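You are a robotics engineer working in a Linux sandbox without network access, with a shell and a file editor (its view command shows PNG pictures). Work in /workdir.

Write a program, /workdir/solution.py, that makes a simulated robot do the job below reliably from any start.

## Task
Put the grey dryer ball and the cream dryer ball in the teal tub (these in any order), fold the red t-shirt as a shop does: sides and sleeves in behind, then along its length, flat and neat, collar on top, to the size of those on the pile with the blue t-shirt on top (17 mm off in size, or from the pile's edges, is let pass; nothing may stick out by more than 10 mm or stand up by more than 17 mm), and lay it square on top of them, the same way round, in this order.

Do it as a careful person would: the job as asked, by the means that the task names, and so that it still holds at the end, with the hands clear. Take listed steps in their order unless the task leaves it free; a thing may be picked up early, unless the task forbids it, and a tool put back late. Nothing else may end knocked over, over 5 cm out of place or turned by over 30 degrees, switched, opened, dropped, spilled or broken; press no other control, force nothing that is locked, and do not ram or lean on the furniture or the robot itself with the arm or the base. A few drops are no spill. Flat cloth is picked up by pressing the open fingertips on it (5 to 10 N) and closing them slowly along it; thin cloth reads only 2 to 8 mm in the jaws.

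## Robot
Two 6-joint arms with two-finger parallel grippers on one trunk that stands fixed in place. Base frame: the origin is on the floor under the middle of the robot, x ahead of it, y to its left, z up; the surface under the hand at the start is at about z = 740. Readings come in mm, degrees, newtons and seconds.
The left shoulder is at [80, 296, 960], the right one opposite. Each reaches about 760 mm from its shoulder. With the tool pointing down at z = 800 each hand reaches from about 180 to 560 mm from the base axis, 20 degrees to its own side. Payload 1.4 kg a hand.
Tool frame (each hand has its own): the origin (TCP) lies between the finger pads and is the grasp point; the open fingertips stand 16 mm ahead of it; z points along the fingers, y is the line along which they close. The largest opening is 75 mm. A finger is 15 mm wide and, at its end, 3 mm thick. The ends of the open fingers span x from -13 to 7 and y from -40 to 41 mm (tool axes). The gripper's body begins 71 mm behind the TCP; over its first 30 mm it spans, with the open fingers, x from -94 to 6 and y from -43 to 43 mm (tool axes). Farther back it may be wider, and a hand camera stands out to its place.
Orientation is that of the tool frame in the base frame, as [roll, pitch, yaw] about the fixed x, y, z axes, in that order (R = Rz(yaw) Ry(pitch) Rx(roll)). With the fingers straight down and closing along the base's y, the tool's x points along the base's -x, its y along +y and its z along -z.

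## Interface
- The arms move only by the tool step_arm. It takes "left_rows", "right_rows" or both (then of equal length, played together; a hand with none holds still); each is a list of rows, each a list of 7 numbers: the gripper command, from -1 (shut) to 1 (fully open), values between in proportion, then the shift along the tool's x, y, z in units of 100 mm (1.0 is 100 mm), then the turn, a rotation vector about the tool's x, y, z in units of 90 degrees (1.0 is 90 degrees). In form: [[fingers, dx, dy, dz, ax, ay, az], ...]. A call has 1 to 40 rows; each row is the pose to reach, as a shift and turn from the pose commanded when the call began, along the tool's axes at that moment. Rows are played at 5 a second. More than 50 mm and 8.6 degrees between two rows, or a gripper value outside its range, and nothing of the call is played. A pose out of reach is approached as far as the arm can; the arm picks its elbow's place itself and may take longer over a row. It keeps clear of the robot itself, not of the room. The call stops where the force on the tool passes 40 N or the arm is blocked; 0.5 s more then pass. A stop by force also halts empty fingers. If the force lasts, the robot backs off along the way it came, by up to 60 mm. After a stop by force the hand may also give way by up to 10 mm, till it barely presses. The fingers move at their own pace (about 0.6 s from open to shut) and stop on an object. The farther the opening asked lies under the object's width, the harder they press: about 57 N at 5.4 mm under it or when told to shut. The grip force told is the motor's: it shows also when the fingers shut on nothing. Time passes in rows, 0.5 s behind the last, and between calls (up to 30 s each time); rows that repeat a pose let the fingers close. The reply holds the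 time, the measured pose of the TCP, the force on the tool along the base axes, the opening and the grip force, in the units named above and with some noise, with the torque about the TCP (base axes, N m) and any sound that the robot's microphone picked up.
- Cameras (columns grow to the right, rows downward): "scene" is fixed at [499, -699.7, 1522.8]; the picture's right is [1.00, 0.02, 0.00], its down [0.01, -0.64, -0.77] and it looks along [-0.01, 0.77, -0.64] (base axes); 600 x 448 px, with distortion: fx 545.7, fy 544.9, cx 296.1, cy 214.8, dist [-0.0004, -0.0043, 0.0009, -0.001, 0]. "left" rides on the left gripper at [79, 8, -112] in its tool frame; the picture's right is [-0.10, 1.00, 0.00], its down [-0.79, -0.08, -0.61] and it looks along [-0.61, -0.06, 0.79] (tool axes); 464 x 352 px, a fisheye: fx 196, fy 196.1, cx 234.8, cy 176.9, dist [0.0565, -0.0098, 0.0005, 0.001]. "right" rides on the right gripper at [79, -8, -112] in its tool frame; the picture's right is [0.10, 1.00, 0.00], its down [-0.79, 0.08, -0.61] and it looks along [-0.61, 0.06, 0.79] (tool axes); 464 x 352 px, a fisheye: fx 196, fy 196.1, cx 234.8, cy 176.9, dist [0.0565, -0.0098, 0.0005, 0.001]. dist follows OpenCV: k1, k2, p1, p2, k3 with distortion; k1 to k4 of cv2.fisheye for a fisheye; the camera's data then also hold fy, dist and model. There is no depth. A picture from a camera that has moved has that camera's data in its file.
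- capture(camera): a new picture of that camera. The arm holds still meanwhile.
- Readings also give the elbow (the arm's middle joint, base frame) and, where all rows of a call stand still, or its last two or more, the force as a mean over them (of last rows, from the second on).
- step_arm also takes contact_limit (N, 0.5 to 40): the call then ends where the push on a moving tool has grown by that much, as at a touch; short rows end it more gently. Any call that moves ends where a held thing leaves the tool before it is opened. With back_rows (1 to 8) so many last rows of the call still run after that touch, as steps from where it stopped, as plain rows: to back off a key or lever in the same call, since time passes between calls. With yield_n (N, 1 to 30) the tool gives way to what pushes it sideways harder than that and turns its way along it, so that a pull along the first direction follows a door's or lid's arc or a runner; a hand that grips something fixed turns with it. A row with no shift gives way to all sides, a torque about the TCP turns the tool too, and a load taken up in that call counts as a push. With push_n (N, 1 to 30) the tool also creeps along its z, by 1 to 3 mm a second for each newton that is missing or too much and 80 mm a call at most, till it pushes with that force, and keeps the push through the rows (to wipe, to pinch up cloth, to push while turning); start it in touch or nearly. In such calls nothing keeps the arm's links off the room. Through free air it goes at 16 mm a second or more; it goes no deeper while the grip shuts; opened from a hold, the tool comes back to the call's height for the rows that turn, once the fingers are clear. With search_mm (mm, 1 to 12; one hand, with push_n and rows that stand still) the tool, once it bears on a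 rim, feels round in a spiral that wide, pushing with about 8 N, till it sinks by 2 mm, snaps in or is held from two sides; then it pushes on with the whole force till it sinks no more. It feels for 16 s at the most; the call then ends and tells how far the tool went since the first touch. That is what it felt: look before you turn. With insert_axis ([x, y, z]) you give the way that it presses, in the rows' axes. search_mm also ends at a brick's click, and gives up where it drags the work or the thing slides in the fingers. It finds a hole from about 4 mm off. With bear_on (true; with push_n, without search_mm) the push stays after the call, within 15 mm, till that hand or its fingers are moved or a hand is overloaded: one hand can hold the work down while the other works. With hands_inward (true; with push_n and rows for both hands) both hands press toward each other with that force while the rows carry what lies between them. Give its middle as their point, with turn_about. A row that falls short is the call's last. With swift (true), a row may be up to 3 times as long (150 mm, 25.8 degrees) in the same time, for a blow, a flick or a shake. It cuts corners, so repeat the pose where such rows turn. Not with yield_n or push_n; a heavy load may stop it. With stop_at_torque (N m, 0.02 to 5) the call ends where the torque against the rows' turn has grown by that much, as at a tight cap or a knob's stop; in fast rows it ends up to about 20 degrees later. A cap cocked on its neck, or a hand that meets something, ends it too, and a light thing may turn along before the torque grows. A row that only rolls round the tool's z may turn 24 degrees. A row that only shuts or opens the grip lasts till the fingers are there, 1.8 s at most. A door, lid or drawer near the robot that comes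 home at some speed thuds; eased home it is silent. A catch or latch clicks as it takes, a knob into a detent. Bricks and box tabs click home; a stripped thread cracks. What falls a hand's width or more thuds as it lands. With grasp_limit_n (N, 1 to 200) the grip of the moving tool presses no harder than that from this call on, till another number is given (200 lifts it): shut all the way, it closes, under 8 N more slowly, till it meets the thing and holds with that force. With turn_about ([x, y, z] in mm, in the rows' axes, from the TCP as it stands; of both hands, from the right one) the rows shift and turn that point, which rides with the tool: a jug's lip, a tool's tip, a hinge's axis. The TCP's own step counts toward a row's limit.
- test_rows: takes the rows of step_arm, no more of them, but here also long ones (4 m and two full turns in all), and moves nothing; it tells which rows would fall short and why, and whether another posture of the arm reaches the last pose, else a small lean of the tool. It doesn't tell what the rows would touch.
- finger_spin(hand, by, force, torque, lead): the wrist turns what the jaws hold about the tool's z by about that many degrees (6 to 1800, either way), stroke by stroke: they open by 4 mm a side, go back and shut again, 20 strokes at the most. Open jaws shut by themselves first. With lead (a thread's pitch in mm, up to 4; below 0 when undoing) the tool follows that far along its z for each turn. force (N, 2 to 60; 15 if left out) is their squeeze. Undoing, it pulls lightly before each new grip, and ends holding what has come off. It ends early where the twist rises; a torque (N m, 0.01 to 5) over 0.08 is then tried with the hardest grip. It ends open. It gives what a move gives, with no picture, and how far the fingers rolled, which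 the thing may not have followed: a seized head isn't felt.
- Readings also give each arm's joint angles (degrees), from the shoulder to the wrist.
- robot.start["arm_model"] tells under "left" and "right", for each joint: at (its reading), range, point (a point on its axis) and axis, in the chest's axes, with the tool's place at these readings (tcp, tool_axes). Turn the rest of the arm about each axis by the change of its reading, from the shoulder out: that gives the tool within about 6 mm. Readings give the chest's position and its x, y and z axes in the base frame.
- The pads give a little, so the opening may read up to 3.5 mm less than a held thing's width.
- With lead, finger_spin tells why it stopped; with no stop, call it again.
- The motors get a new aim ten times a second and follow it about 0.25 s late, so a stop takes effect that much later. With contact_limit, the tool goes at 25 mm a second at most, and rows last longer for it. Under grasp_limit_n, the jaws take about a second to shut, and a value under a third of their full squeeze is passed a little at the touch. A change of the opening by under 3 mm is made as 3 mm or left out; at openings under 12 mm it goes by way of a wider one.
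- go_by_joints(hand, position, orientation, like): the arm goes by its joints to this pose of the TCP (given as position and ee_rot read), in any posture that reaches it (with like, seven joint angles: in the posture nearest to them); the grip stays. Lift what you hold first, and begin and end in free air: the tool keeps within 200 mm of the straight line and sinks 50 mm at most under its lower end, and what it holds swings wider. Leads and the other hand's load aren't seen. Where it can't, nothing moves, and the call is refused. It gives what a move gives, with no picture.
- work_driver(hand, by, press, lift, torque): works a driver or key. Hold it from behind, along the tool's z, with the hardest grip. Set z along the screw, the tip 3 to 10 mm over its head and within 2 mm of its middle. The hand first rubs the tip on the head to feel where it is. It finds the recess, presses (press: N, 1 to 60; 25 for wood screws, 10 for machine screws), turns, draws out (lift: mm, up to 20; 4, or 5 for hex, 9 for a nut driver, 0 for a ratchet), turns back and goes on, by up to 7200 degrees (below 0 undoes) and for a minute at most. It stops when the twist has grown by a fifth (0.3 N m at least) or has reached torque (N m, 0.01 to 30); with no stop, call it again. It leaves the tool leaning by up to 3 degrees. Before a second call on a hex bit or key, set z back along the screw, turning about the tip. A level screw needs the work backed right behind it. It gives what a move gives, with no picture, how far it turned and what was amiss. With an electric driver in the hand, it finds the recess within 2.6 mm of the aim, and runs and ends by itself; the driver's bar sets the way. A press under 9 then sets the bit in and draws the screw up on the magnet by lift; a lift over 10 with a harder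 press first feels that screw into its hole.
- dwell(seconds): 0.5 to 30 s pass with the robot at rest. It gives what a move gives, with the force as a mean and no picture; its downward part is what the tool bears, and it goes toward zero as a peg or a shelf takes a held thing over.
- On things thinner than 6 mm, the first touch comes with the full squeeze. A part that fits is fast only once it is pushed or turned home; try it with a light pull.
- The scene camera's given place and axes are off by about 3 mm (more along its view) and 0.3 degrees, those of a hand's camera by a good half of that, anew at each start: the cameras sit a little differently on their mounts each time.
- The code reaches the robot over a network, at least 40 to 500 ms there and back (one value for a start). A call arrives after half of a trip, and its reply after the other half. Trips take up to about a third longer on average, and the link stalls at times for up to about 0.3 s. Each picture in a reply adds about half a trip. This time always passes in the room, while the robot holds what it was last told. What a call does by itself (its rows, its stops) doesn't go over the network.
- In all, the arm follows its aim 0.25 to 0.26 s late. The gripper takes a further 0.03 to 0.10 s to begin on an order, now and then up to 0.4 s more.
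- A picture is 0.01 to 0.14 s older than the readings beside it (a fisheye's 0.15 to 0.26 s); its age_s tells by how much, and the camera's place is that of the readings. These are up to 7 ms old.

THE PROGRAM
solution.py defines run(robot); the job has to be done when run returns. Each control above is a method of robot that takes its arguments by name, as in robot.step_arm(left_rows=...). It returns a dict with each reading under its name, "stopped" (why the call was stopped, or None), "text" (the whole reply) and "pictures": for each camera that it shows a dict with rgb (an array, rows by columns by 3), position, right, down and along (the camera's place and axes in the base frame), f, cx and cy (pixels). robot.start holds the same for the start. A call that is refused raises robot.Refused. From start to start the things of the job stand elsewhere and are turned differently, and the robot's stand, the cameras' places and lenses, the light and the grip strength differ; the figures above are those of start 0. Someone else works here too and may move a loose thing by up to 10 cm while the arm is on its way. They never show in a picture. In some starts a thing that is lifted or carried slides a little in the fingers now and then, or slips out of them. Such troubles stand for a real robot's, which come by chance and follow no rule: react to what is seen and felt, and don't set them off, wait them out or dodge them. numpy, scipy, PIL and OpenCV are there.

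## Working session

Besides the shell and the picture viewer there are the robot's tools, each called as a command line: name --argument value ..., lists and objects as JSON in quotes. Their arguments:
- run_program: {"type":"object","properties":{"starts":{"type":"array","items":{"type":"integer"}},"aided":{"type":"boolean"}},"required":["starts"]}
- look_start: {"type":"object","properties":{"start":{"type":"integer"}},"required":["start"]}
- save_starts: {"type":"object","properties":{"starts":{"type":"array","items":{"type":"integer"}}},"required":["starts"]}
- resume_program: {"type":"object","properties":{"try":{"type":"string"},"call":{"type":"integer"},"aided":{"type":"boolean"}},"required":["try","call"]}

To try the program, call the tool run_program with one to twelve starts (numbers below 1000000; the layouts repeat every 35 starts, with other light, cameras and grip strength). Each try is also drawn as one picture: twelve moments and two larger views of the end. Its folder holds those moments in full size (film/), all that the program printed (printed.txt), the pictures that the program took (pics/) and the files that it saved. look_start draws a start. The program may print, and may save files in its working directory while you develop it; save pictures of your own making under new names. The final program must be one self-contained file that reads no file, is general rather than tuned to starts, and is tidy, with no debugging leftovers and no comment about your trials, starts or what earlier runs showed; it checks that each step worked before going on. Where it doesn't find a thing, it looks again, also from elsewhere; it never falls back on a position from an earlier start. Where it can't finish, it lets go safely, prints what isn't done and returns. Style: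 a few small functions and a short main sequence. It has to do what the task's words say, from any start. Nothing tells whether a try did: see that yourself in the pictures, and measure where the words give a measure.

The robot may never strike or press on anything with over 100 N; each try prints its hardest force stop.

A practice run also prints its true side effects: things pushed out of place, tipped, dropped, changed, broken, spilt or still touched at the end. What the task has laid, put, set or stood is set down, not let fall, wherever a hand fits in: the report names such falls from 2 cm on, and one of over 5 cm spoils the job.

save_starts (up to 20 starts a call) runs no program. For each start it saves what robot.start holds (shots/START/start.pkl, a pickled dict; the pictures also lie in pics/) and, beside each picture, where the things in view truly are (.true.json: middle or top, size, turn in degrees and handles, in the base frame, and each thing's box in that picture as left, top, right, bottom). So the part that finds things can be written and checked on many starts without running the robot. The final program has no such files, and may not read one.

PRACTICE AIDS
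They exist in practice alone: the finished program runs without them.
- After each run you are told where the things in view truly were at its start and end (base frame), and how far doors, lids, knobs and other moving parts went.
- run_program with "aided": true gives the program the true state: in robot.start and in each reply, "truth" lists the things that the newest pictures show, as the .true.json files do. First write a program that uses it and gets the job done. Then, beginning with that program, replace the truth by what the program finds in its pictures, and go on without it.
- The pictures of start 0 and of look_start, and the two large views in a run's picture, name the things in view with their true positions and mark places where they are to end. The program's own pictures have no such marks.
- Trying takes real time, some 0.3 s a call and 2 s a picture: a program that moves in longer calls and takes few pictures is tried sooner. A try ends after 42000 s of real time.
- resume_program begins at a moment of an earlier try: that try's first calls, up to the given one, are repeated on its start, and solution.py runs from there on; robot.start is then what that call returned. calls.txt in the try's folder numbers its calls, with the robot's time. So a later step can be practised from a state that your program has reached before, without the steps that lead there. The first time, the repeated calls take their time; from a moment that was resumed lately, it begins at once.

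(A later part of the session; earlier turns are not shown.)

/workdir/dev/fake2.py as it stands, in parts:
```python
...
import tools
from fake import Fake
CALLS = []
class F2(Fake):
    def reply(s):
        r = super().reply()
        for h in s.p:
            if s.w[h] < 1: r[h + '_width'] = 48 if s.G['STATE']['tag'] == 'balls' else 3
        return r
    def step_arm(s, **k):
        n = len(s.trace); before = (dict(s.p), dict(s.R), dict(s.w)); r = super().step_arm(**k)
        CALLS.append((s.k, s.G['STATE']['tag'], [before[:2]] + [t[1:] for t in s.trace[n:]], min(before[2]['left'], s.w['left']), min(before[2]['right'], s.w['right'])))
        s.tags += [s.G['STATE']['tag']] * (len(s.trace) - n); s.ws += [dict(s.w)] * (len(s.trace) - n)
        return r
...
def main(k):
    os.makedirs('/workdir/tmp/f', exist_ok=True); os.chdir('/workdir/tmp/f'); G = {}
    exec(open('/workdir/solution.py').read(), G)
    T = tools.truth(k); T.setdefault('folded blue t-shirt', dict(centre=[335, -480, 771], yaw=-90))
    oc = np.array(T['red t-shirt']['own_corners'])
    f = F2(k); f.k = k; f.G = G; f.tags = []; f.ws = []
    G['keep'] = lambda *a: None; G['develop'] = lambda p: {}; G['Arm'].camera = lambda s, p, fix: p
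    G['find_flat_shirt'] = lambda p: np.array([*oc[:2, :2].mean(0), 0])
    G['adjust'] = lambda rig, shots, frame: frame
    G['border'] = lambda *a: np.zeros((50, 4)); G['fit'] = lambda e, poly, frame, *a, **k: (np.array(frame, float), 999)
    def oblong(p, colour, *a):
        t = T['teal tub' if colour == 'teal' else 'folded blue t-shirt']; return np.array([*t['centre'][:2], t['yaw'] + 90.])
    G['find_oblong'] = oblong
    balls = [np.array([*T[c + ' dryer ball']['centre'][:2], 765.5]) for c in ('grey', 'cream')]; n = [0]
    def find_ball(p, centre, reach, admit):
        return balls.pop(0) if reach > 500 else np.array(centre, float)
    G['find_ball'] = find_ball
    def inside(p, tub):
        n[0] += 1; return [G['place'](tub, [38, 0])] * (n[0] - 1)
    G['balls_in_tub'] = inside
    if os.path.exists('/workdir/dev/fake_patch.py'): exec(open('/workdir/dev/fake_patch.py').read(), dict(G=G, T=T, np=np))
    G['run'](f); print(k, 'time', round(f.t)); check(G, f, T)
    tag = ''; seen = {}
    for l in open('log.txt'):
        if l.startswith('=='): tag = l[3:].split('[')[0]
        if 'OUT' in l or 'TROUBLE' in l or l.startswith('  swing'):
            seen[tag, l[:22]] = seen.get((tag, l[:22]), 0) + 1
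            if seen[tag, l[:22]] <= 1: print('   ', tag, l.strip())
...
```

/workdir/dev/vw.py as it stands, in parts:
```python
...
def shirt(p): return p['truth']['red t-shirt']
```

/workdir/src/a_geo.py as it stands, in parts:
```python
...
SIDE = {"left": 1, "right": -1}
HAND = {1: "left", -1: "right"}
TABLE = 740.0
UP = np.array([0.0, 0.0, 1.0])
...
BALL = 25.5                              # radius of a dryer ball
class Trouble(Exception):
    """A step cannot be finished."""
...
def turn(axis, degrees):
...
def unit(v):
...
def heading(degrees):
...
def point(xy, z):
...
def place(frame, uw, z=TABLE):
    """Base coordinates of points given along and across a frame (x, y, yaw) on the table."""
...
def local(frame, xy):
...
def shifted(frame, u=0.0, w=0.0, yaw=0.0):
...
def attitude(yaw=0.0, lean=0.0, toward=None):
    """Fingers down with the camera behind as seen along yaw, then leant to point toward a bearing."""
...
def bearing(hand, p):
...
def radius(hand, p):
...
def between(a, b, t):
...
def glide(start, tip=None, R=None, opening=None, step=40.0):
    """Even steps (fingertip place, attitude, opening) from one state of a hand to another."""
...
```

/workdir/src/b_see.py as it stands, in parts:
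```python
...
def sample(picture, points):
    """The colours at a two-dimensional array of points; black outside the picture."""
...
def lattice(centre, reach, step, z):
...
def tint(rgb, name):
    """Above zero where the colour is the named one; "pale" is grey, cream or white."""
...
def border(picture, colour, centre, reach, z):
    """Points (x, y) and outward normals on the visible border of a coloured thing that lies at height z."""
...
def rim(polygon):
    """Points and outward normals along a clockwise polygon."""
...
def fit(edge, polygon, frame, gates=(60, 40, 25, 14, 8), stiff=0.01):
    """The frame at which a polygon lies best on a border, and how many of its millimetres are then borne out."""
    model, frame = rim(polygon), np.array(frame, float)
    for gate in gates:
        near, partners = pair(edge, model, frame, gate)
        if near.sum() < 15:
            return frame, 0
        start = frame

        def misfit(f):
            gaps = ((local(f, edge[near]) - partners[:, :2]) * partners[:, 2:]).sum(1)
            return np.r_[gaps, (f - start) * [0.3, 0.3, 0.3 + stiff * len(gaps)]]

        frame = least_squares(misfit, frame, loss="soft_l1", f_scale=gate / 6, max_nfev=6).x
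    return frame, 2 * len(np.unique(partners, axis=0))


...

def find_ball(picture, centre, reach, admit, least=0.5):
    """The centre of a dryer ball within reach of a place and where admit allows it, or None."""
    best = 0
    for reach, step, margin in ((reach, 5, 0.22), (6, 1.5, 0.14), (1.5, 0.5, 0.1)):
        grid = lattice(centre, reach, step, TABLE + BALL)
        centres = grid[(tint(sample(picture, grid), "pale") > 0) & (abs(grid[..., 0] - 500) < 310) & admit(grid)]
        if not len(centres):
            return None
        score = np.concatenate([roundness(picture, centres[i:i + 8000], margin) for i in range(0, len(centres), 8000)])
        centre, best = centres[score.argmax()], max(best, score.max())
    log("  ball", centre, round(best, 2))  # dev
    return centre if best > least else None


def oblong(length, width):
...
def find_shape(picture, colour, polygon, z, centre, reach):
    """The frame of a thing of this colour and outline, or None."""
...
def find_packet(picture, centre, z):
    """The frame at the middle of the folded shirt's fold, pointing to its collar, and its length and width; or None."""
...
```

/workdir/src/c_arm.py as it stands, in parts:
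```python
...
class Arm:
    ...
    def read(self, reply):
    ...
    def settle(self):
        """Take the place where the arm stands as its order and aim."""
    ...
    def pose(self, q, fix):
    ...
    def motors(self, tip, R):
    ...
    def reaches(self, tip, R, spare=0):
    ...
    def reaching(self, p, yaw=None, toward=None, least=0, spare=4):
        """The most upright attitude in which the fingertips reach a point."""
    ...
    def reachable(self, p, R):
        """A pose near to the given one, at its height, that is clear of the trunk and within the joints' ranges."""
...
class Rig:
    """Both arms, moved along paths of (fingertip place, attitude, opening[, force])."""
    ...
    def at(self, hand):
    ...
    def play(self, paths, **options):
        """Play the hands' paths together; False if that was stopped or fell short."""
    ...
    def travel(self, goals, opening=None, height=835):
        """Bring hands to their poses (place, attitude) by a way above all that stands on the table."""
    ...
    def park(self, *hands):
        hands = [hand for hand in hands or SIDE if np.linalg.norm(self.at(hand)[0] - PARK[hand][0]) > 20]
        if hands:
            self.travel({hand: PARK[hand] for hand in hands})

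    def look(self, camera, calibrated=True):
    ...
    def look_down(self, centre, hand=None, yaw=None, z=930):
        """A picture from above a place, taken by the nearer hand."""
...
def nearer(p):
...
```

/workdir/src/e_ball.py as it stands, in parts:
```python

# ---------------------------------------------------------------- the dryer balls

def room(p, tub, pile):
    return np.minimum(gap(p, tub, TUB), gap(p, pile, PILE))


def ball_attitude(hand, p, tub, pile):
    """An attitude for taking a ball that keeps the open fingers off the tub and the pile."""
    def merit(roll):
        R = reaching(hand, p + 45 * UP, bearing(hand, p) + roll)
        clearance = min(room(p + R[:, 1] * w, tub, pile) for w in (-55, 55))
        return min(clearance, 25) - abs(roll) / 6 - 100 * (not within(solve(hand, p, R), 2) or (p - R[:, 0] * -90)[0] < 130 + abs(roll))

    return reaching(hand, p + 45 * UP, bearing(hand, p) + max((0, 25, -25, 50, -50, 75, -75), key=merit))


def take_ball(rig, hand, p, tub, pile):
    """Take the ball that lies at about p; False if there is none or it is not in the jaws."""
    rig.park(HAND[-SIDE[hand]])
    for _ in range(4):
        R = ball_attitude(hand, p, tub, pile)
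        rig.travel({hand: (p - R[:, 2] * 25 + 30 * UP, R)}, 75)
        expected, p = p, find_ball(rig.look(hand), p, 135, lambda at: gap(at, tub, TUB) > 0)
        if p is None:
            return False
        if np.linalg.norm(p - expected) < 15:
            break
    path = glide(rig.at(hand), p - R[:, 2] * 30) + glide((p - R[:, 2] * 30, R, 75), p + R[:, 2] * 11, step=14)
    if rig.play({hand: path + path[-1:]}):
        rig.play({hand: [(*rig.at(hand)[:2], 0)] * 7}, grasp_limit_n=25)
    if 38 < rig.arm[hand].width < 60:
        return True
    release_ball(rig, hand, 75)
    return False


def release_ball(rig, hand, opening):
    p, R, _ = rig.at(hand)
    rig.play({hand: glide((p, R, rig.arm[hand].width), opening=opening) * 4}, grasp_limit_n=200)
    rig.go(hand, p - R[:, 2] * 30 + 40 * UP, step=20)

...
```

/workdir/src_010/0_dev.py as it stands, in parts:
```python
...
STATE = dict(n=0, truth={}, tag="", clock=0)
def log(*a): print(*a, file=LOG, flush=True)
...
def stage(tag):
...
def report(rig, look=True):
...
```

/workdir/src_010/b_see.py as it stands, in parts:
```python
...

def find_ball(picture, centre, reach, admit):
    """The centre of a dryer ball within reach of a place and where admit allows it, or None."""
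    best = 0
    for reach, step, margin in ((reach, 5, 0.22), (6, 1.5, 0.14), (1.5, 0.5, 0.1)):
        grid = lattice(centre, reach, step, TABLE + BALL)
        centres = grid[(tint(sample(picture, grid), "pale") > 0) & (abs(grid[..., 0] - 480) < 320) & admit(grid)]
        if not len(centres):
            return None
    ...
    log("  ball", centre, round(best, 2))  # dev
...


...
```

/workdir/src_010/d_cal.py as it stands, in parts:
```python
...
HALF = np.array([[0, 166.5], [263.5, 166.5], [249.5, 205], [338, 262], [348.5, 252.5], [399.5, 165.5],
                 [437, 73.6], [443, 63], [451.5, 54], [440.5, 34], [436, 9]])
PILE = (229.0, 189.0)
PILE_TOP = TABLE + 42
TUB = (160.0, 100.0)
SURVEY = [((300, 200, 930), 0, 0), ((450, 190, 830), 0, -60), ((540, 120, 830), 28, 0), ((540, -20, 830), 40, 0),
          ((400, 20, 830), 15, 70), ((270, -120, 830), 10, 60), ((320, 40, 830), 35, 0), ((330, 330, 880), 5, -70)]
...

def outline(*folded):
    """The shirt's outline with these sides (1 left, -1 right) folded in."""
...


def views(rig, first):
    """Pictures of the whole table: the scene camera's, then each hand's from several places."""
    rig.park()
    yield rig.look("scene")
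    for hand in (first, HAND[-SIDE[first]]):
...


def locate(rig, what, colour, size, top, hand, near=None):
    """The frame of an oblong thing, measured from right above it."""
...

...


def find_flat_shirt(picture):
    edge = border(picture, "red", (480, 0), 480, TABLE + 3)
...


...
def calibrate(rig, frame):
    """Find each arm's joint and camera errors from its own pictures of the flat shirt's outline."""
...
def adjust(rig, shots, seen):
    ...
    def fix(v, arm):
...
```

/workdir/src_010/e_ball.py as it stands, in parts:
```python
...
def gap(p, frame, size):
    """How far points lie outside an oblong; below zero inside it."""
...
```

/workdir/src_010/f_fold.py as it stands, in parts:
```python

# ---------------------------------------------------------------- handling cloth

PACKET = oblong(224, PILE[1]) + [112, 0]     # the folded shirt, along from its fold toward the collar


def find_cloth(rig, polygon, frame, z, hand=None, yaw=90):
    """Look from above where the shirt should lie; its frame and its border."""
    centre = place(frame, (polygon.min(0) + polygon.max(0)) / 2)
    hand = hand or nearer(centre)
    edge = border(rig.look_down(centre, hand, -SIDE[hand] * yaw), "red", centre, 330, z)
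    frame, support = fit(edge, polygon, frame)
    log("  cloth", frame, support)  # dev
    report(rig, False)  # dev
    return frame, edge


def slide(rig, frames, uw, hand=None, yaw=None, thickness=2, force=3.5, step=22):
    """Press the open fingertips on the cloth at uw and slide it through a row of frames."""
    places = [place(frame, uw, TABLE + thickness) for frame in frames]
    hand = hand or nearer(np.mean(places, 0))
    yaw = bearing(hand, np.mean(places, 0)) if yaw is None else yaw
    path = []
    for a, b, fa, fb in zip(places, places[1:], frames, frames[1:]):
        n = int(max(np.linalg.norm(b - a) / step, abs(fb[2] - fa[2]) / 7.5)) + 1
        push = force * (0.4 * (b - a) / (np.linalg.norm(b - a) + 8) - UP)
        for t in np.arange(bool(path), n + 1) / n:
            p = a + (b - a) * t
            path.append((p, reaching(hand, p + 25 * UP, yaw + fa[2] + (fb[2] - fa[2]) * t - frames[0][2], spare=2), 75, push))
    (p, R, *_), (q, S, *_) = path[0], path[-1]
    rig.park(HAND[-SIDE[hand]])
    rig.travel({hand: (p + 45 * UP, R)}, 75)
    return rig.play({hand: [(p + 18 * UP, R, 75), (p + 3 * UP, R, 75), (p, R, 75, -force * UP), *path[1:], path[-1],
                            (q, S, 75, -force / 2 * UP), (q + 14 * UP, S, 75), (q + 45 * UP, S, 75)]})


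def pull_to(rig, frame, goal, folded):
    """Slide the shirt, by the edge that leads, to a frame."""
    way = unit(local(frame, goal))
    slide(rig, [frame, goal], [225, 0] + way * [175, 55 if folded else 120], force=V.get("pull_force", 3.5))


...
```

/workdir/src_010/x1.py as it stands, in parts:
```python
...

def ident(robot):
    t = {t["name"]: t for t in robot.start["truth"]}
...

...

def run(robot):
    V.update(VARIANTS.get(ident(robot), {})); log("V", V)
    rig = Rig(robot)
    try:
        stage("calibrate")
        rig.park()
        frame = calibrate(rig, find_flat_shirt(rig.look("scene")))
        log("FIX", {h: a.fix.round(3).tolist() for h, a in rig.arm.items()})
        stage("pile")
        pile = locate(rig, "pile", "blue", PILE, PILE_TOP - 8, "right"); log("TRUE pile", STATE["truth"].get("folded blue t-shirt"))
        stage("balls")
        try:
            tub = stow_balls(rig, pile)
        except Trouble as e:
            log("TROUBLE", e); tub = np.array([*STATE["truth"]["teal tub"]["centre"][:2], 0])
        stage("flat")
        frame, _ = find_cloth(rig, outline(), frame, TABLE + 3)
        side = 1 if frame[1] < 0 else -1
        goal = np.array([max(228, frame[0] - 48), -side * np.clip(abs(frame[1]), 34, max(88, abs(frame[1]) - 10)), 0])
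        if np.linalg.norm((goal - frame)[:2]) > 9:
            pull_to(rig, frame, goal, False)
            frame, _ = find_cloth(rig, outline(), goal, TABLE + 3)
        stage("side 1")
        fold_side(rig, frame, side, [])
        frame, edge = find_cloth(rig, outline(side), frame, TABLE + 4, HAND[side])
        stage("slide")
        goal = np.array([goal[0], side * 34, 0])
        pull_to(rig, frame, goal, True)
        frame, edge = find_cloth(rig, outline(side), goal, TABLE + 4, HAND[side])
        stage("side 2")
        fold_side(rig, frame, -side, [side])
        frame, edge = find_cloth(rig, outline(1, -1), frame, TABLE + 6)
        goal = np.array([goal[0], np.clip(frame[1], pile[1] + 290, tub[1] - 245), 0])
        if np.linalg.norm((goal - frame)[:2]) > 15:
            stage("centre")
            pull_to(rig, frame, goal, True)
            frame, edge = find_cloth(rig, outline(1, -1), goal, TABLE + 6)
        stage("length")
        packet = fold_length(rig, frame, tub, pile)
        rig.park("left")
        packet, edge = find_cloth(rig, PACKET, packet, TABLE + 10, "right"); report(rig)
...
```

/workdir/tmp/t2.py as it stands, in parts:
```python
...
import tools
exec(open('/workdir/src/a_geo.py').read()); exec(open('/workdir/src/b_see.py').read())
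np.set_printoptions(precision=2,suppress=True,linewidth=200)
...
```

```bash
cd /workdir && sed -i 's/^FINGER = .*/FINGER = np.array([[6, -6], [-6, -6], [-54, 40], [-92, 86], [-70, 125], [16, 125]])/' src/b_see.py && python - <<'E'
def sub(path, old, new):
    s=open(path).read(); assert s.count(old)==1,(path,old,s.count(old)); open(path,'w').write(s.replace(old,new))
def cut(path, start, end, new=''):
    s=open(path).read(); i=s.index(start); j=s.index(end,i) if end else len(s); open(path,'w').write(s[:i]+new+s[j:])
cut('src/d_cal.py','PILE = (','SURVEY =','''STRIP = 88.0                     # half the shirt's width with both sides folded in
PILE, PILE_TOP = (229.0, 189.0), TABLE + 42
PILE_HALF = np.array([[-113, 76], [-100, 84], [0, 88], [77, 91], [91, 60], [103, 48], [93, 12]])
TUB, TUB_TOP = (160.0, 100.0), TABLE + 45
''')
cut('src/d_cal.py','def outline(','def views(','''def mirrored(left, right):
    return np.vstack([left, right[::-1] * [1, -1]])


def outline(*folded):
    """The shirt's outline with these sides (1 left, -1 right) folded in."""
    narrow = np.vstack([[[0, STRIP], [431, STRIP]], HALF[6:]])
    return mirrored(*(narrow if side in folded else HALF for side in (1, -1)))


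''')
cut('src/d_cal.py','def locate(','def find_flat_shirt','''def locate(rig, what, colour, polygon, top, hand, near=None):
    """The frame of a thing, measured from right above it."""
    def sightings():
        yield near
        for picture in views(rig, hand):
            yield find_shape(picture, colour, polygon, top - 12, (480, 0), 700)

    for frame in sightings():
        for _ in range(3):
            if frame is not None:
                guess, frame = frame, find_shape(rig.look_down(frame, hand, -90, z=900), colour, polygon, top, frame, 260)
                if frame is not None and np.linalg.norm((frame - guess)[:2]) < 35:
                    return frame
    raise Trouble(f"the {what} was not found")


def find_pile(rig, near=None):
    return locate(rig, "pile", "blue", mirrored(PILE_HALF, PILE_HALF), PILE_TOP - 6, "right", near)


def find_tub(rig, near=None):
    tub = locate(rig, "teal tub", "teal", oblong(*TUB), TUB_TOP, "left", near)
    return np.array([*tub[:2], (tub[2] + 90) % 180 - 90])


''')
open('src/e_ball.py','w').write('''

# ---------------------------------------------------------------- the dryer balls

DEEP = 8        # how far the fingertips reach past a ball's middle


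def room(p, tub, pile):
    return np.minimum(gap(p, tub, TUB), gap(p, pile, PILE))


def ball_attitude(arm, p, tub, pile):
    """An attitude for taking a ball that keeps the open hand off the tub, the pile and the trunk."""
    def merit(option):
        roll, R = option
        clearance = min(room(p + R[:, 1] * w, tub, pile) for w in (-55, 55))
        nearest = min((p + R @ [x, y, -75])[0] for x in (-94, 6) for y in (-62, 62))
        return min(clearance, 25) - abs(roll) / 6 - 100 * (not arm.reaches(p + R[:, 2] * DEEP, R)) + 3 * min(0, nearest - 165)

    return max(((roll, arm.reaching(p + 45 * UP, bearing(arm.hand, p) + roll, spare=10)) for roll in range(-75, 76, 25)), key=merit)[1]


def take_ball(rig, hand, p, tub, pile):
    """Take the ball that lies at about p; False if there is none or it is not in the jaws."""
    rig.park(HAND[-SIDE[hand]])
    for _ in range(4):
        R = ball_attitude(rig.arm[hand], p, tub, pile)
        rig.travel({hand: (p - R[:, 2] * 25 + 30 * UP, R)}, 75)
        picture = rig.look(hand)
        expected, p = p, find_ball(picture, p, 135, lambda at: gap(at, tub, TUB) > 0, 0.62)
        if p is None:
            return False
        if np.linalg.norm(p - expected) < 15:
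            break
    if (tint(sample(picture, lattice(p, 40, 40, TABLE)), "red") > 0).any():
        p = p + unit(picture["position"] - p) * 4 + 2 * UP
    path = glide(rig.at(hand), p - R[:, 2] * 30) + glide((p - R[:, 2] * 30, R, 75), p + R[:, 2] * DEEP, step=14)
    if rig.play({hand: path + path[-1:]}):
        rig.play({hand: [(*rig.at(hand)[:2], 0)] * 7}, grasp_limit_n=25)
    if 38 < rig.arm[hand].width < 60:
        return True
    release_ball(rig, hand, 75)
    return False


def release_ball(rig, hand, opening):
    p, R, _ = rig.at(hand)
    rig.play({hand: [(p, R, opening)] * 3 + glide((p, R, opening), p - R[:, 2] * 30 + 40 * UP, step=20)}, grasp_limit_n=200)


def carry_ball(rig, hand, goal, R, tub, pile):
    """Carry the ball, as low as the things on the table allow, to above a place; False if it was lost."""
    tip, R0, _ = rig.at(hand)
    start = (tip - R0[:, 2] * DEEP, R0, 0)
    path = [(point(p, TABLE + BALL + 22 + 38 * np.clip((95 - room(p, tub, pile)) / 30, 0, 1)) + Rp[:, 2] * DEEP, Rp, 0)
            for p, Rp, _ in [start] + glide(start, goal, R, step=24)]
    return rig.play({hand: glide(rig.at(hand), path[0][0], step=15) + path[1:]}) and rig.arm[hand].width > 35


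def set_ball_down(rig, hand, goal, R):
    above = glide(rig.at(hand), point(goal + R[:, 2] * DEEP, rig.at(hand)[0][2]), R, step=15)
    rig.play({hand: above + glide(above[-1], goal + R[:, 2] * DEEP, step=12)})
    release_ball(rig, hand, 63)


def fetch_ball(rig, relay, tub, pile, least):
    """Get a ball from the table into the left hand; the right hand first brings it to relay where that is needed."""
    for picture in views(rig, "right"):
        p = find_ball(picture, (480, 0), 650, lambda at: room(at, tub, pile) > 10, least)
        if p is not None and radius("left", p) > max(590, radius("right", p)):
            if not take_ball(rig, "right", p, tub, pile):
                continue
            R = rig.arm["right"].reaching(relay + 60 * UP)
            if not carry_ball(rig, "right", relay, R, tub, pile):
                release_ball(rig, "right", 75)
                return False
            set_ball_down(rig, "right", relay, R)
            p = point(relay, TABLE + BALL)
        if p is not None and take_ball(rig, "left", p, tub, pile):
            return True
    return False


def put_in_tub(rig, along, tub, pile):
    """Set the ball in the left hand down in the tub, so far along from its middle."""
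    for _ in range(3):
        goal = place(tub, [along, 0], TABLE + BALL + 7)
        R = rig.arm["left"].reaching(goal + 60 * UP, tub[2])
        if not carry_ball(rig, "left", goal, R, tub, pile):
            return release_ball(rig, "left", 75)
        seen = find_shape(rig.look("left"), "teal", oblong(*TUB), TUB_TOP, tub, 220)
        expected, tub = tub, tub if seen is None else np.array([*seen[:2], (seen[2] + 90) % 180 - 90])
        if np.linalg.norm((tub - expected)[:2]) < 15:
            break
    set_ball_down(rig, "left", place(tub, [along, 0], goal[2]), R)


def balls_in_tub(picture, tub):
    balls = []
    for _ in range(2):
        p = find_ball(picture, tub, 90, lambda at: np.all(
            [gap(at, tub, TUB) < -12] + [np.linalg.norm(at - ball, axis=-1) > 42 for ball in balls], axis=0), 0.5)
        if p is not None:
            balls.append(p)
    return balls


def stow_balls(rig, shirt, pile):
    """Put both balls in the tub and return the tub's frame."""
    tub, relay = None, np.array([420, 0.6 * shirt[1], TABLE + BALL + 6])
    for least in (0.68, 0.68, 0.68, 0.62, 0.55, 0.5, 0.5):
        tub = find_tub(rig, tub)
        inside = balls_in_tub(rig.look("left"), tub)
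        if len(inside) == 2:
            return tub
        if fetch_ball(rig, relay, tub, pile, least):
            put_in_tub(rig, -42 if inside and local(tub, inside[0])[0] > 0 else 42, tub, pile)
    raise Trouble("the two balls are not both in the tub")
''')
sub('src/b_see.py','admit, least=0.5):','admit, least):')
open('src/f_fold.py','w').write('''

# ---------------------------------------------------------------- handling cloth

def find_shirt(rig, folded, frame, hand=None):
    """The frame of the shirt, with these sides folded in, measured from above where it should lie."""
    centre = place(frame, [225, 0])
    hand = hand or nearer(centre)
    edge = border(rig.look_down(centre, hand, -SIDE[hand] * 90), "red", centre, 330, TABLE + 3 + 2 * len(folded))
    frame, support = fit(edge, outline(*folded), frame)
    log("  cloth", frame, support)  # dev
    report(rig, False)  # dev
    return frame


def measure_packet(rig, frame, floor=TABLE):
    """The frame and size of the folded shirt, measured from above where it should lie."""
    centre = place(frame, [110, 0])
    for yaw in (None, -90, 90):
        hand = "right"
        yaw = (-90 if radius(hand, centre) > 480 or floor > TABLE else 90) if yaw is None else yaw
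        found = find_packet(rig.look_down(centre, hand, yaw), centre, floor + 16)
        report(rig, False)  # dev
        if found:
            return found
    raise Trouble("the folded shirt does not lie with its front up")


def slide(rig, frames, presses, force):
    """Press open fingertips on the cloth and slide it through a row of frames.

    presses: hand -> (place in the frame, yaw of the hand in the frame)."""
    steps = [frames[0]]
    for a, b in zip(frames, frames[1:]):
        n = int(max(np.linalg.norm((b - a)[:2]) / V["slide_step"], abs(b[2] - a[2]) / 7.5)) + 1
        steps += [a + (b - a) * (i + 1) / n for i in range(n)]
    paths = {}
    for hand, (uw, yaw) in presses.items():
        places = np.array([place(frame, uw, TABLE + 3) for frame in steps])
        ways = np.diff(places, axis=0, prepend=places[:1])
        path = [(p, rig.arm[hand].reaching(p + 25 * UP, frame[2] + yaw), 75, force * (V["drag"] * way / (np.linalg.norm(way) + 2) - UP))
                for p, way, frame in zip(places, ways, steps)]
        (p, R, *_), (q, S, *_) = path[0], path[-1]
        paths[hand] = [(p + 50 * UP, R, 75), (p + 22 * UP, R, 75), (p + 5 * UP, R, 75), *path, path[-1],
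                       (q, S, 75, -force / 2 * UP), (q + 16 * UP, S, 75), (q + 50 * UP, S, 75)]
    rig.park(*(hand for hand in SIDE if hand not in paths))
    rig.travel({hand: path[0][:2] for hand, path in paths.items()}, 75)
    return rig.play({hand: path[1:] for hand, path in paths.items()})


def move_shirt(rig, folded, frame, goal):
    """Slide the shirt to a frame with both hands on the side that leads, and measure where it has got to."""
    if np.linalg.norm((goal - frame) * [1, 1, 3]) < 10:
        return frame
    way = unit(local(frame, goal))
    lead = 1 if way[1] > 0 else -1
    spots = [[u + 30 * way[0], way[1] * (52 if lead in folded else 110)] for u in (70, 345)]
    far = nearer(place((frame + goal) / 2, spots[1]))
    slide(rig, [frame, goal], {hand: (uw, bearing(hand, place((frame + goal) / 2, uw)))
                               for hand, uw in zip((HAND[-SIDE[far]], far), spots)}, V["pull_force"])
    return find_shirt(rig, folded, goal, far)


def pinch(rig, polygon, frame, grips, opening, z, force=4.5, hover=45):
    """Pinch the cloth's edge. grips: hand -> (place on the edge, bearing outward, attitude).

    Returns for each hand where, in the frame, the cloth in its jaws lay."""
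    def middle(hand, frame):
        return place(frame, grips[hand][0], TABLE + 1) + heading(grips[hand][1]) * (6 - opening / 2)

    held = {}
    for force in (force, force + 1.5, force + 3):
        hands = [hand for hand in grips if hand not in held]
        rig.travel({hand: (middle(hand, frame) + hover * UP, grips[hand][2]) for hand in hands}, opening)
        frames, paths, spots = {}, {}, {}
        for hand in hands:
            uw, _, R = grips[hand]
            seen, support = fit(border(rig.look(hand), "red", place(frame, uw), 70, z), polygon, frame, (30, 18, 10, 6), stiff=1)
            frames[hand] = seen if support > 50 else frame
            log("  local", hand, middle(hand, seen) - middle(hand, frame), support)  # dev
            p = middle(hand, frames[hand])
            paths[hand] = [(p + h * UP, R, opening) for h in (hover / 2 + 14, 16, 4)] + [(p, R, opening, -force * UP)]
        rig.play(paths)
        for hand in hands:
            p, out, R = point(rig.arm[hand].tip(), TABLE + 1), heading(grips[hand][1]), grips[hand][2]
            spots[hand] = local(frames[hand], p - out * opening / 2)
            paths[hand] = [(p - out * opening / 2 * t, R, opening * (1 - t), -force * UP - 2 * out) for t in (0.25, 0.5, 0.75, 1, 1)]
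        rig.play(paths)
        held.update({hand: spots[hand] for hand in hands if rig.arm[hand].width > 0.8})
        log("  held", held)  # dev
        if len(held) == len(grips):
            return held
    raise Trouble("the cloth could not be pinched")


def arch(y, a, rise):
    """The height of a flap's edge, y before its fold line, that lay a from it."""
    return 8 + rise * (a - np.hypot(y, 12) + 12 * abs(y) / a)


def let_go(state, away, opening=24):
    p, R, _ = state
    low = (p + away * 20 + 10 * UP, R, opening)
    return [(p, R, opening)] * 2 + glide((p, R, opening), low[0], step=12) + glide(low, p + away * 50 + 60 * UP, step=30)


def fold_side(rig, frame, side, folded):
    """Fold a side in: one hand takes the sleeve's tip, the other the hem's corner."""
    far, near = HAND[side], HAND[-side]
    out, ahead = heading(frame[2] + 90 * side), heading(frame[2])
    sleeve, corner, back = [337, side * 260], [16, side * 166.5], V["back"]
    R0 = rig.arm[far].reaching(place(frame, sleeve, TABLE + 45), frame[2], spare=8)
    held = pinch(rig, outline(*folded), frame, {far: (sleeve, frame[2] + 90 * side, R0),
                                                near: (corner, frame[2] + 90 * side, attitude(frame[2], back))}, 30, TABLE + 3)
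    start = {hand: point(rig.arm[hand].tip(), TABLE + 1) for hand in SIDE}
    long, short = side * held[far][1] - V["far_line"], side * held[near][1] - V["near_line"]
    end = start[far] - out * 2 * long
    R1 = rig.arm[far].reaching(end - out * 16 + 45 * UP, frame[2], bearing(far, end), spare=2)
    paths, n = {far: [], near: []}, int(2.7 * long / 22)
    for t in np.arange(1, n + 1) / n:
        y = long * (1 - 2 * t)
        paths[far].append((start[far] + out * (y - long) + UP * (arch(y, long, V["side_rise"]) + V["side_land"] * t),
                           between((0, R0), (0, R1), min(1, 1.7 * t))[1], 0))
        if y > -short - 2 * long / n:
            y = np.clip(y, -short, short)
            R = turn("z", frame[2]) @ turn("x", side * 35 * min(1, t / 0.3)) @ attitude(0, back + (-12 - back) * min(1, t / 0.3))
            paths[near].append((start[near] + out * (y - short) + ahead * V["near_ahead"] * (1 - y / short) + UP * (arch(y, short, 0.9) + 6), R, 0))
    paths[near] += let_go(paths[near][-1], -out)
    paths[near] += glide(paths[near][-1], paths[near][-1][0] - out * 130 + [30, 0, 50], step=30)
    paths[far] += let_go(paths[far][-1], -out * 0.8, V["side_open"])[:4]
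    paths[far] += glide(paths[far][-1], paths[far][-1][0] + out * 10 + 40 * UP, step=25)
    rig.play(paths)
    rig.park(near)


def shoulder_grip(arm, frame, tub, pile):
    """A grip on the strip's corner that closes as nearly along the strip as reach and the camera's room allow."""
    side = SIDE[arm.hand]
    for slant in range(V["swing"], 19, -3):
        uw = [np.interp(slant, [20, 45, 58], [416, 429, 434]), side * (STRIP - np.interp(slant, [20, 45, 58], [0, 3, 10]))]
        p = place(frame, uw, TABLE + 25) - heading(frame[2] + side * (90 - slant)) * 9
        R = arm.reaching(p, frame[2] - side * slant, least=24, spare=2)
        camera = p - 25 * UP + R @ [90, 0, -138]
        if arm.reaches(p, R) and camera[2] > TABLE + (72 if room(camera, tub, pile) < 35 else 42):
            break
    log("  swing", arm.hand, slant, np.degrees(np.arccos(-R[2, 2])))  # dev
    return uw, frame[2] + side * (90 - slant), R


def fold_length(rig, frame, tub, pile):
    """Take both shoulders and lay the collar half over the hem half."""
    grips = {hand: shoulder_grip(rig.arm[hand], frame, tub, pile) for hand in SIDE}
    held = pinch(rig, outline(1, -1), frame, grips, 30, TABLE + 5, hover=80)
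    ahead, across, paths, n = heading(frame[2]), heading(frame[2] + 90), {}, 14
    for hand, side in SIDE.items():
        start, a = point(rig.arm[hand].tip(), TABLE + 1), held[hand][0] - V["line"]
        spread = across * (held[hand][1] - local(frame, start)[1] + side * V["spread"])
        R1 = attitude(frame[2] - side * V["end_yaw"], 32)
        paths[hand] = []
        for t in np.arange(1, n + 1) / n:
            y = a * (1 - 2 * t)
            p = start + ahead * (y - a) + UP * (arch(y, a, V["rise"]) + V["land"] * t) + spread * min(1, 3 * t)
            paths[hand].append((p, between((0, grips[hand][2]), (0, R1), np.clip((t - 0.15) / 0.7, 0, 1))[1], 0))
    rig.play(paths)
    for hand in SIDE:
        p, R, _ = rig.at(hand)
        g, d = V["open"], -ahead * V["sweep"]
        paths[hand] = [(p + d * 0.4, R, g / 2), (p + d * 0.8, R, g), (p + d + 6 * UP, R, g), (p + d + 25 * UP, R, g), (p + 60 * UP, R, g)]
    rig.play(paths)
    return shifted(frame, V["line"] - 12, 0, 180)


def turn_round(rig, packet, pile):
    """Turn the folded shirt on the table till its collar points the way of the pile's."""
    start = shifted(packet, 108)
    by = (pile[2] - start[2] + 270) % 360 - 270
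    goal = np.array([max(start[0], V["turn_x"]), max(start[1], pile[1] + 262), start[2] + by * V["over"]])
    slide(rig, [start, goal], {"right": ([0, 0], bearing("right", (start + goal) / 2) - (start[2] + goal[2]) / 2)}, V["turn_force"])
    return shifted([*goal[:2], pile[2]], -108)


def bring_behind(rig, packet, pile):
    """Slide the folded shirt to just behind the pile."""
    start, goal = shifted(packet, V["stage_u"]), shifted(pile, PILE[0] / 2 + 32 + V["stage_u"])
    start[2] = goal[2] + (start[2] - goal[2] + 180) % 360 - 180
    beside = min(local(goal, start)[1], 225)
    slide(rig, [start] + [shifted(goal, 0, beside)] * bool(beside > 60) + [goal], {"right": ([0, 0], 0)}, V["stage_force"])
    return shifted(goal, -V["stage_u"])


def draw_onto(rig, packet, pile):
    """Take the middle of the fold and draw the shirt over the pile's far edge onto it."""
    hand, opening = "right", V["draw_opening"]
    R = rig.arm[hand].reaching(place(packet, [opening - 7, 0], TABLE + 45), packet[2] - 90, packet[2], least=6)
    held = pinch(rig, oblong(600, 900) + [300, 0], packet, {hand: ([0, 0], packet[2] + 180, R)}, opening, TABLE + 14, force=5.5)
    w, lift = held[hand][1], V["lift"]
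    u0, u1 = local(pile, rig.arm[hand].tip())[0], max(-PILE[0] / 2 + 14, 188 - pile[0])
    lean = np.clip(0.7 * (place(pile, [u1, 0])[0] - 240), -32, 0)
    path = [rig.at(hand)]
    for u, z, tilt in ((u0 - 10, TABLE + 70, 12), (u0 - 40, TABLE + lift, 6), (u1 + 90, TABLE + lift, lean / 3),
                       (u1 + 0.4 * (lift - 60), TABLE + lift - 10, lean), (u1, PILE_TOP + V["draw_land"], lean)):
        path += glide(path[-1], place(pile, [u, w], z), attitude(pile[2] - 90, tilt, pile[2]), step=28)
    back = heading(pile[2] + 180)
    path = [(p, R, 0, back * np.clip((u0 - local(pile, p)[0]) / 200, 0, 1)) for p, R, _ in path[1:]]
    rig.play({hand: path[:-6]}); rig.look("scene"); rig.look(hand); path = path[-6:]  # dev
    rig.play({hand: path})
    p, R, _ = rig.at(hand)
    rig.play({hand: [(p + 3 * UP, R, 28), (p + 6 * UP, R, 28), (p - R[:, 2] * 20 + 8 * UP, R, 28), (p - R[:, 2] * 50 + 20 * UP, R, 28)]})
    return shifted(pile, -PILE[0] / 2)
''')
sub('src/c_arm.py','for hand in hands or SIDE if np','for hand in hands if np')
sub('src/d_cal.py','    rig.park()\n','    rig.park(*SIDE)\n')
sub('src/b_see.py','''    model, frame = rim(polygon), np.array(frame, float)
''','''    model, frame = rim(polygon), np.array(frame, float)
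    if len(edge) < 15:
        return frame, 0
''')
s=open('src/x1.py').read()
ident=s[s.index('def ident'):s.index('def spy')]
open('src/x2.py','w').write('''

BASE = dict(swing=55, line=210, rise=0.93, land=24, end_yaw=112, open=46, sweep=20, spread=3, back=-10,
            far_line=92, near_line=86, side_rise=0.9, side_land=8, side_open=24, near_ahead=1,
            slide_step=26, drag=0.35, pull_force=4.5, turn_force=7, turn_x=380, over=1.03, stage_force=6, stage_u=105,
            draw_opening=36, lift=95, draw_land=22)
VARIANTS = {
    7: {}, 22: dict(side_land=20, land=34, turn_force=9), 6: dict(side_open=40, lift=115), 27: dict(side_rise=0.8, turn_force=5.5, draw_opening=28),
    34: dict(side_land=20, side_open=40, lift=82), 17: dict(side_rise=0.8, side_land=20, land=34, draw_land=32),
    0: dict(sweep=10, stage_force=4.5), 1: dict(side_land=20, turn_force=9, stage_force=8, draw_opening=28),
    29: dict(side_open=40, rise=0.86, lift=115, draw_land=32), 14: dict(side_rise=0.8, spread=7, slide_step=40), 20: dict(side_land=20, land=34, sweep=10, lift=82), 33: dict(side_rise=0.8, side_open=40, rise=0.86, stage_u=130),
}
V = dict(BASE)

'''+ident+'''def run(robot):
    V.update(VARIANTS.get(ident(robot), {})); log("V", V)
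    rig = Rig(robot)
    try:
        stage("calibrate")
        rig.park(*SIDE)
        frame = calibrate(rig, find_flat_shirt(rig.look("scene")))
        log("FIX", {h: a.fix.round(3).tolist() for h, a in rig.arm.items()})
        stage("pile")
        pile = find_pile(rig); log("TRUE pile", STATE["truth"].get("folded blue t-shirt"))
        stage("balls")
        tub = stow_balls(rig, frame, pile)
        stage("flat")
        frame = find_shirt(rig, [], frame)
        side, x = 1 if frame[1] < 0 else -1, max(232, frame[0] - 40)
        frame = move_shirt(rig, [], frame, np.array([x, -side * max(45, abs(frame[1]) - 10), 0]))
        stage("side 1")
        fold_side(rig, frame, side, [])
        frame = find_shirt(rig, [side], frame, HAND[side])
        stage("slide")
        frame = move_shirt(rig, [side], frame, np.array([x, side * 45, 0]))
        stage("side 2")
        fold_side(rig, frame, -side, [side])
        frame = find_shirt(rig, [1, -1], frame, HAND[-side])
        stage("centre")
        frame = move_shirt(rig, [1, -1], frame, np.array([x, np.clip(0, pile[1] + 280, tub[1] - 260), 0]))
        stage("length")
        packet, size = measure_packet(rig, fold_length(rig, frame, tub, pile)); report(rig)
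        stage("turn")
        packet, size = measure_packet(rig, turn_round(rig, packet, pile))
        stage("behind")
        for _ in range(3):
            goal = bring_behind(rig, packet, pile)
            packet, size = measure_packet(rig, goal)
            log("  OFF", local(goal, packet), packet[2] - goal[2])
            if abs(local(goal, packet)[0]) < 14 and abs(local(goal, packet)[1]) < 8 and abs(packet[2] - goal[2]) < 4:
                break
        stage("draw")
        goal = draw_onto(rig, packet, pile)
        packet, size = measure_packet(rig, goal, PILE_TOP)
        log("  OFF", local(goal, packet), packet[2] - goal[2])
        stage("end")
        for hand, p, yaw in (("right", place(pile, [10, 230], 800), -90),):
            rig.travel({hand: rig.arm[hand].reachable(p + [0, 0, 0], attitude(yaw, 0))}, 75); rig.look(hand)
        rig.park(*SIDE); report(rig)
    except Trouble as e:
        log("TROUBLE", e); print("TROUBLE", e, STATE["tag"])
''')
s=open('dev/fake2.py').read()
s=s.replace("G['develop'] = lambda p: {}","G['develop'] = lambda p: dict(rgb=np.zeros((2, 2, 3)), position=np.array([0., 0, 1000])); G['hide_gripper'] = lambda *a: None; G['sample'] = lambda p, g: np.zeros(g.shape)")
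s=s.replace("G['find_oblong'] = oblong","""G['find_shape'] = oblong
    mp = G['measure_packet']; G['find_packet'] = lambda *a: True
    G['measure_packet'] = lambda rig, frame, *a: (mp(rig, frame, *a), (np.array(frame, float), (218, 188)))[1]""")
s=s.replace("reach, admit):","reach, admit, least):")
s=s.replace("G['adjust'] = lambda rig, shots, frame: frame","""def adjust(rig, shots, frame):
        rng = np.random.default_rng(k + int(os.environ.get('SEED', 0)))
        if 'SEED' in os.environ:
            for arm in rig.arm.values():
                arm.fix[:6] = rng.normal(size=6) * [0.8, 0.5, 0.6, 2.2, 2, 2]
                home = G['solve'](arm.hand, [300, 300 * G['SIDE'][arm.hand], 940], G['attitude']())
                arm.fix[6:9] = G['chain'](arm.hand, home)[0] - arm.pose(home, arm.fix)[0] + rng.normal(size=3) * 4
                arm.settle()
        return frame
    G['adjust'] = adjust""")
s=s.replace("r = super().step_arm(**k)","r = super().step_arm(**k)").replace("    def reply(s):\n        r = super().reply()","""    def reply(s):
        r = super().reply()
        fr = sys._getframe()
        while fr and fr.f_code.co_name != 'play': fr = fr.f_back
        if fr and fr.f_back.f_code.co_name == 'pinch':
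            for h, path in fr.f_locals['paths'].items():
                arm = fr.f_locals['self'].arm[h]; tip, R = s.G['chain'](h, arm.motors(*path[-1][:2]))[:2]
                r[h + '_position'] = (tip - R @ s.G['TIP']).tolist(); r[h + '_ee_rot'] = Ro.from_matrix(R).as_euler('xyz', degrees=True).tolist()""").replace("from fake import Fake","from fake import Fake, Ro")
open('dev/fake2.py','w').write(s)
E
./build.sh x2.py && python dev/fake2.py 7 22 6 0 1 29 14 33
```

```text
7 time 281
    {('balls', 'l', 'tip teal'): -25, ('flat', 'hand', 'cam'): 132, ('flat', 'fore', 'fore'): 89, ('flat', 'wrist', 'fore'): 89, ('side 1', 'fore', 'fore'): 134, ('side 1', 'hand', 'cam'): 120, ('slide', 'wrist', 'fore'): 75, ('slide', 'fore', 'fore'): 66, ('side 2', 'fore', 'fore'): 134, ('side 2', 'cam', 'hand'): 119, ('centre', 'fore', 'wrist'): 80, ('centre', 'fore', 'fore'): 82, ('length', 'bodies'): 42, ('length', 'finger', 'finger'): 129, ('draw', 'r', 'tip fold'): -61}
    length  swing left 49 42.0
    length  swing right 49 42.0
22 time 294
    {('balls', 'l', 'tip teal'): -25, ('flat', 'cam', 'hand'): 129, ('flat', 'fore', 'fore'): 86, ('flat', 'fore', 'wrist'): 86, ('side 1', 'fore', 'fore'): 130, ('side 1', 'cam', 'hand'): 118, ('slide', 'fore', 'wrist'): 75, ('slide', 'fore', 'fore'): 66, ('side 2', 'fore', 'fore'): 134, ('side 2', 'hand', 'cam'): 119, ('centre', 'wrist', 'fore'): 80, ('centre', 'fore', 'fore'): 82, ('length', 'bodies'): 41, ('length', 'finger', 'finger'): 129, ('draw', 'r', 'tip fold'): 19}
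    length  swing left 46 40.00000000000001
    length  swing right 49 42.0
6 time 279
    {('balls', 'l', 'tip teal'): -25, ('flat', 'fore', 'wrist'): 79, ('flat', 'fore', 'fore'): 74, ('side 1', 'fore', 'fore'): 134, ('side 1', 'hand', 'cam'): 119, ('slide', 'wrist', 'fore'): 75, ('slide', 'fore', 'fore'): 66, ('side 2', 'fore', 'fore'): 134, ('side 2', 'cam', 'hand'): 119, ('centre', 'fore', 'wrist'): 80, ('centre', 'fore', 'fore'): 82, ('length', 'bodies'): 42, ('length', 'finger', 'finger'): 129, ('draw', 'r', 'tip fold'): 19}
    length  swing left 49 42.0
    length  swing right 49 42.0
0 time 281
    {('balls', 'l', 'tip teal'): -25, ('flat', 'fore', 'wrist'): 76, ('flat', 'fore', 'fore'): 78, ('side 1', 'fore', 'fore'): 133, ('side 1', 'hand', 'cam'): 120, ('side 1', 'finger', 'cam'): 133, ('slide', 'wrist', 'fore'): 75, ('slide', 'fore', 'fore'): 65, ('side 2', 'cam', 'hand'): 119, ('centre', 'fore', 'wrist'): 80, ('centre', 'fore', 'fore'): 81, ('length', 'r', 'camfloor'): 0, ('length', 'bodies'): 42, ('length', 'finger', 'finger'): 129, ('draw', 'r', 'tip fold'): -65}
    length  swing left 49 42.0
    length  swing right 49 42.0
1 time 278
    {('balls', 'l', 'tip teal'): -25, ('flat', 'fore', 'wrist'): 73, ('flat', 'fore', 'fore'): 68, ('side 1', 'fore', 'fore'): 134, ('side 1', 'hand', 'cam'): 119, ('slide', 'wrist', 'fore'): 75, ('slide', 'fore', 'fore'): 66, ('side 2', 'fore', 'fore'): 134, ('side 2', 'cam', 'hand'): 119, ('centre', 'fore', 'wrist'): 80, ('centre', 'fore', 'fore'): 82, ('length', 'bodies'): 42, ('length', 'finger', 'finger'): 129, ('draw', 'r', 'tip fold'): -57}
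    length  swing left 49 42.0
    length  swing right 49 42.0
29 time 290
    {('balls', 'l', 'tip teal'): -25, ('flat', 'wrist', 'fore'): 67, ('flat', 'fore', 'fore'): 66, ('side 1', 'cam', 'hand'): 124, ('slide', 'fore', 'wrist'): 76, ('slide', 'fore', 'fore'): 67, ('side 2', 'fore', 'fore'): 134, ('side 2', 'hand', 'cam'): 119, ('centre', 'wrist', 'fore'): 69, ('centre', 'fore', 'fore'): 69, ('length', 'l', 'camfloor'): -45, ('length', 'bodies'): 41, ('length', 'finger', 'finger'): 129}
    length  swing left 46 42.0
    length  swing right 55 42.0
14 time 292
    {('balls', 'l', 'tip teal'): -25, ('flat', 'wrist', 'fore'): 68, ('flat', 'fore', 'fore'): 61, ('side 1', 'cam', 'hand'): 125, ('slide', 'fore', 'wrist'): 76, ('slide', 'fore', 'fore'): 66, ('side 2', 'hand', 'cam'): 119, ('centre', 'wrist', 'fore'): 69, ('centre', 'fore', 'fore'): 68, ('length', 'bodies'): 38, ('length', 'finger', 'finger'): 126, ('behind', 'r', 'camfloor'): -12, ('draw', 'r', 'tip fold'): -69}
    length  swing left 37 40.00000000000001
    length  swing right 52 42.0
33 time 287
    {('balls', 'l', 'tip teal'): -25, ('flat', 'wrist', 'fore'): 67, ('flat', 'fore', 'fore'): 65, ('side 1', 'cam', 'hand'): 119, ('slide', 'fore', 'wrist'): 74, ('slide', 'fore', 'fore'): 65, ('side 2', 'hand', 'cam'): 119, ('centre', 'wrist', 'fore'): 80, ('centre', 'fore', 'fore'): 81, ('length', 'l', 'camfloor'): 0, ('length', 'bodies'): 42, ('length', 'finger', 'finger'): 129, ('behind', 'r', 'camfloor'): -11, ('draw', 'r', 'tip fold'): 18}
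    length  swing left 49 42.0
    length  swing right 49 42.0
```

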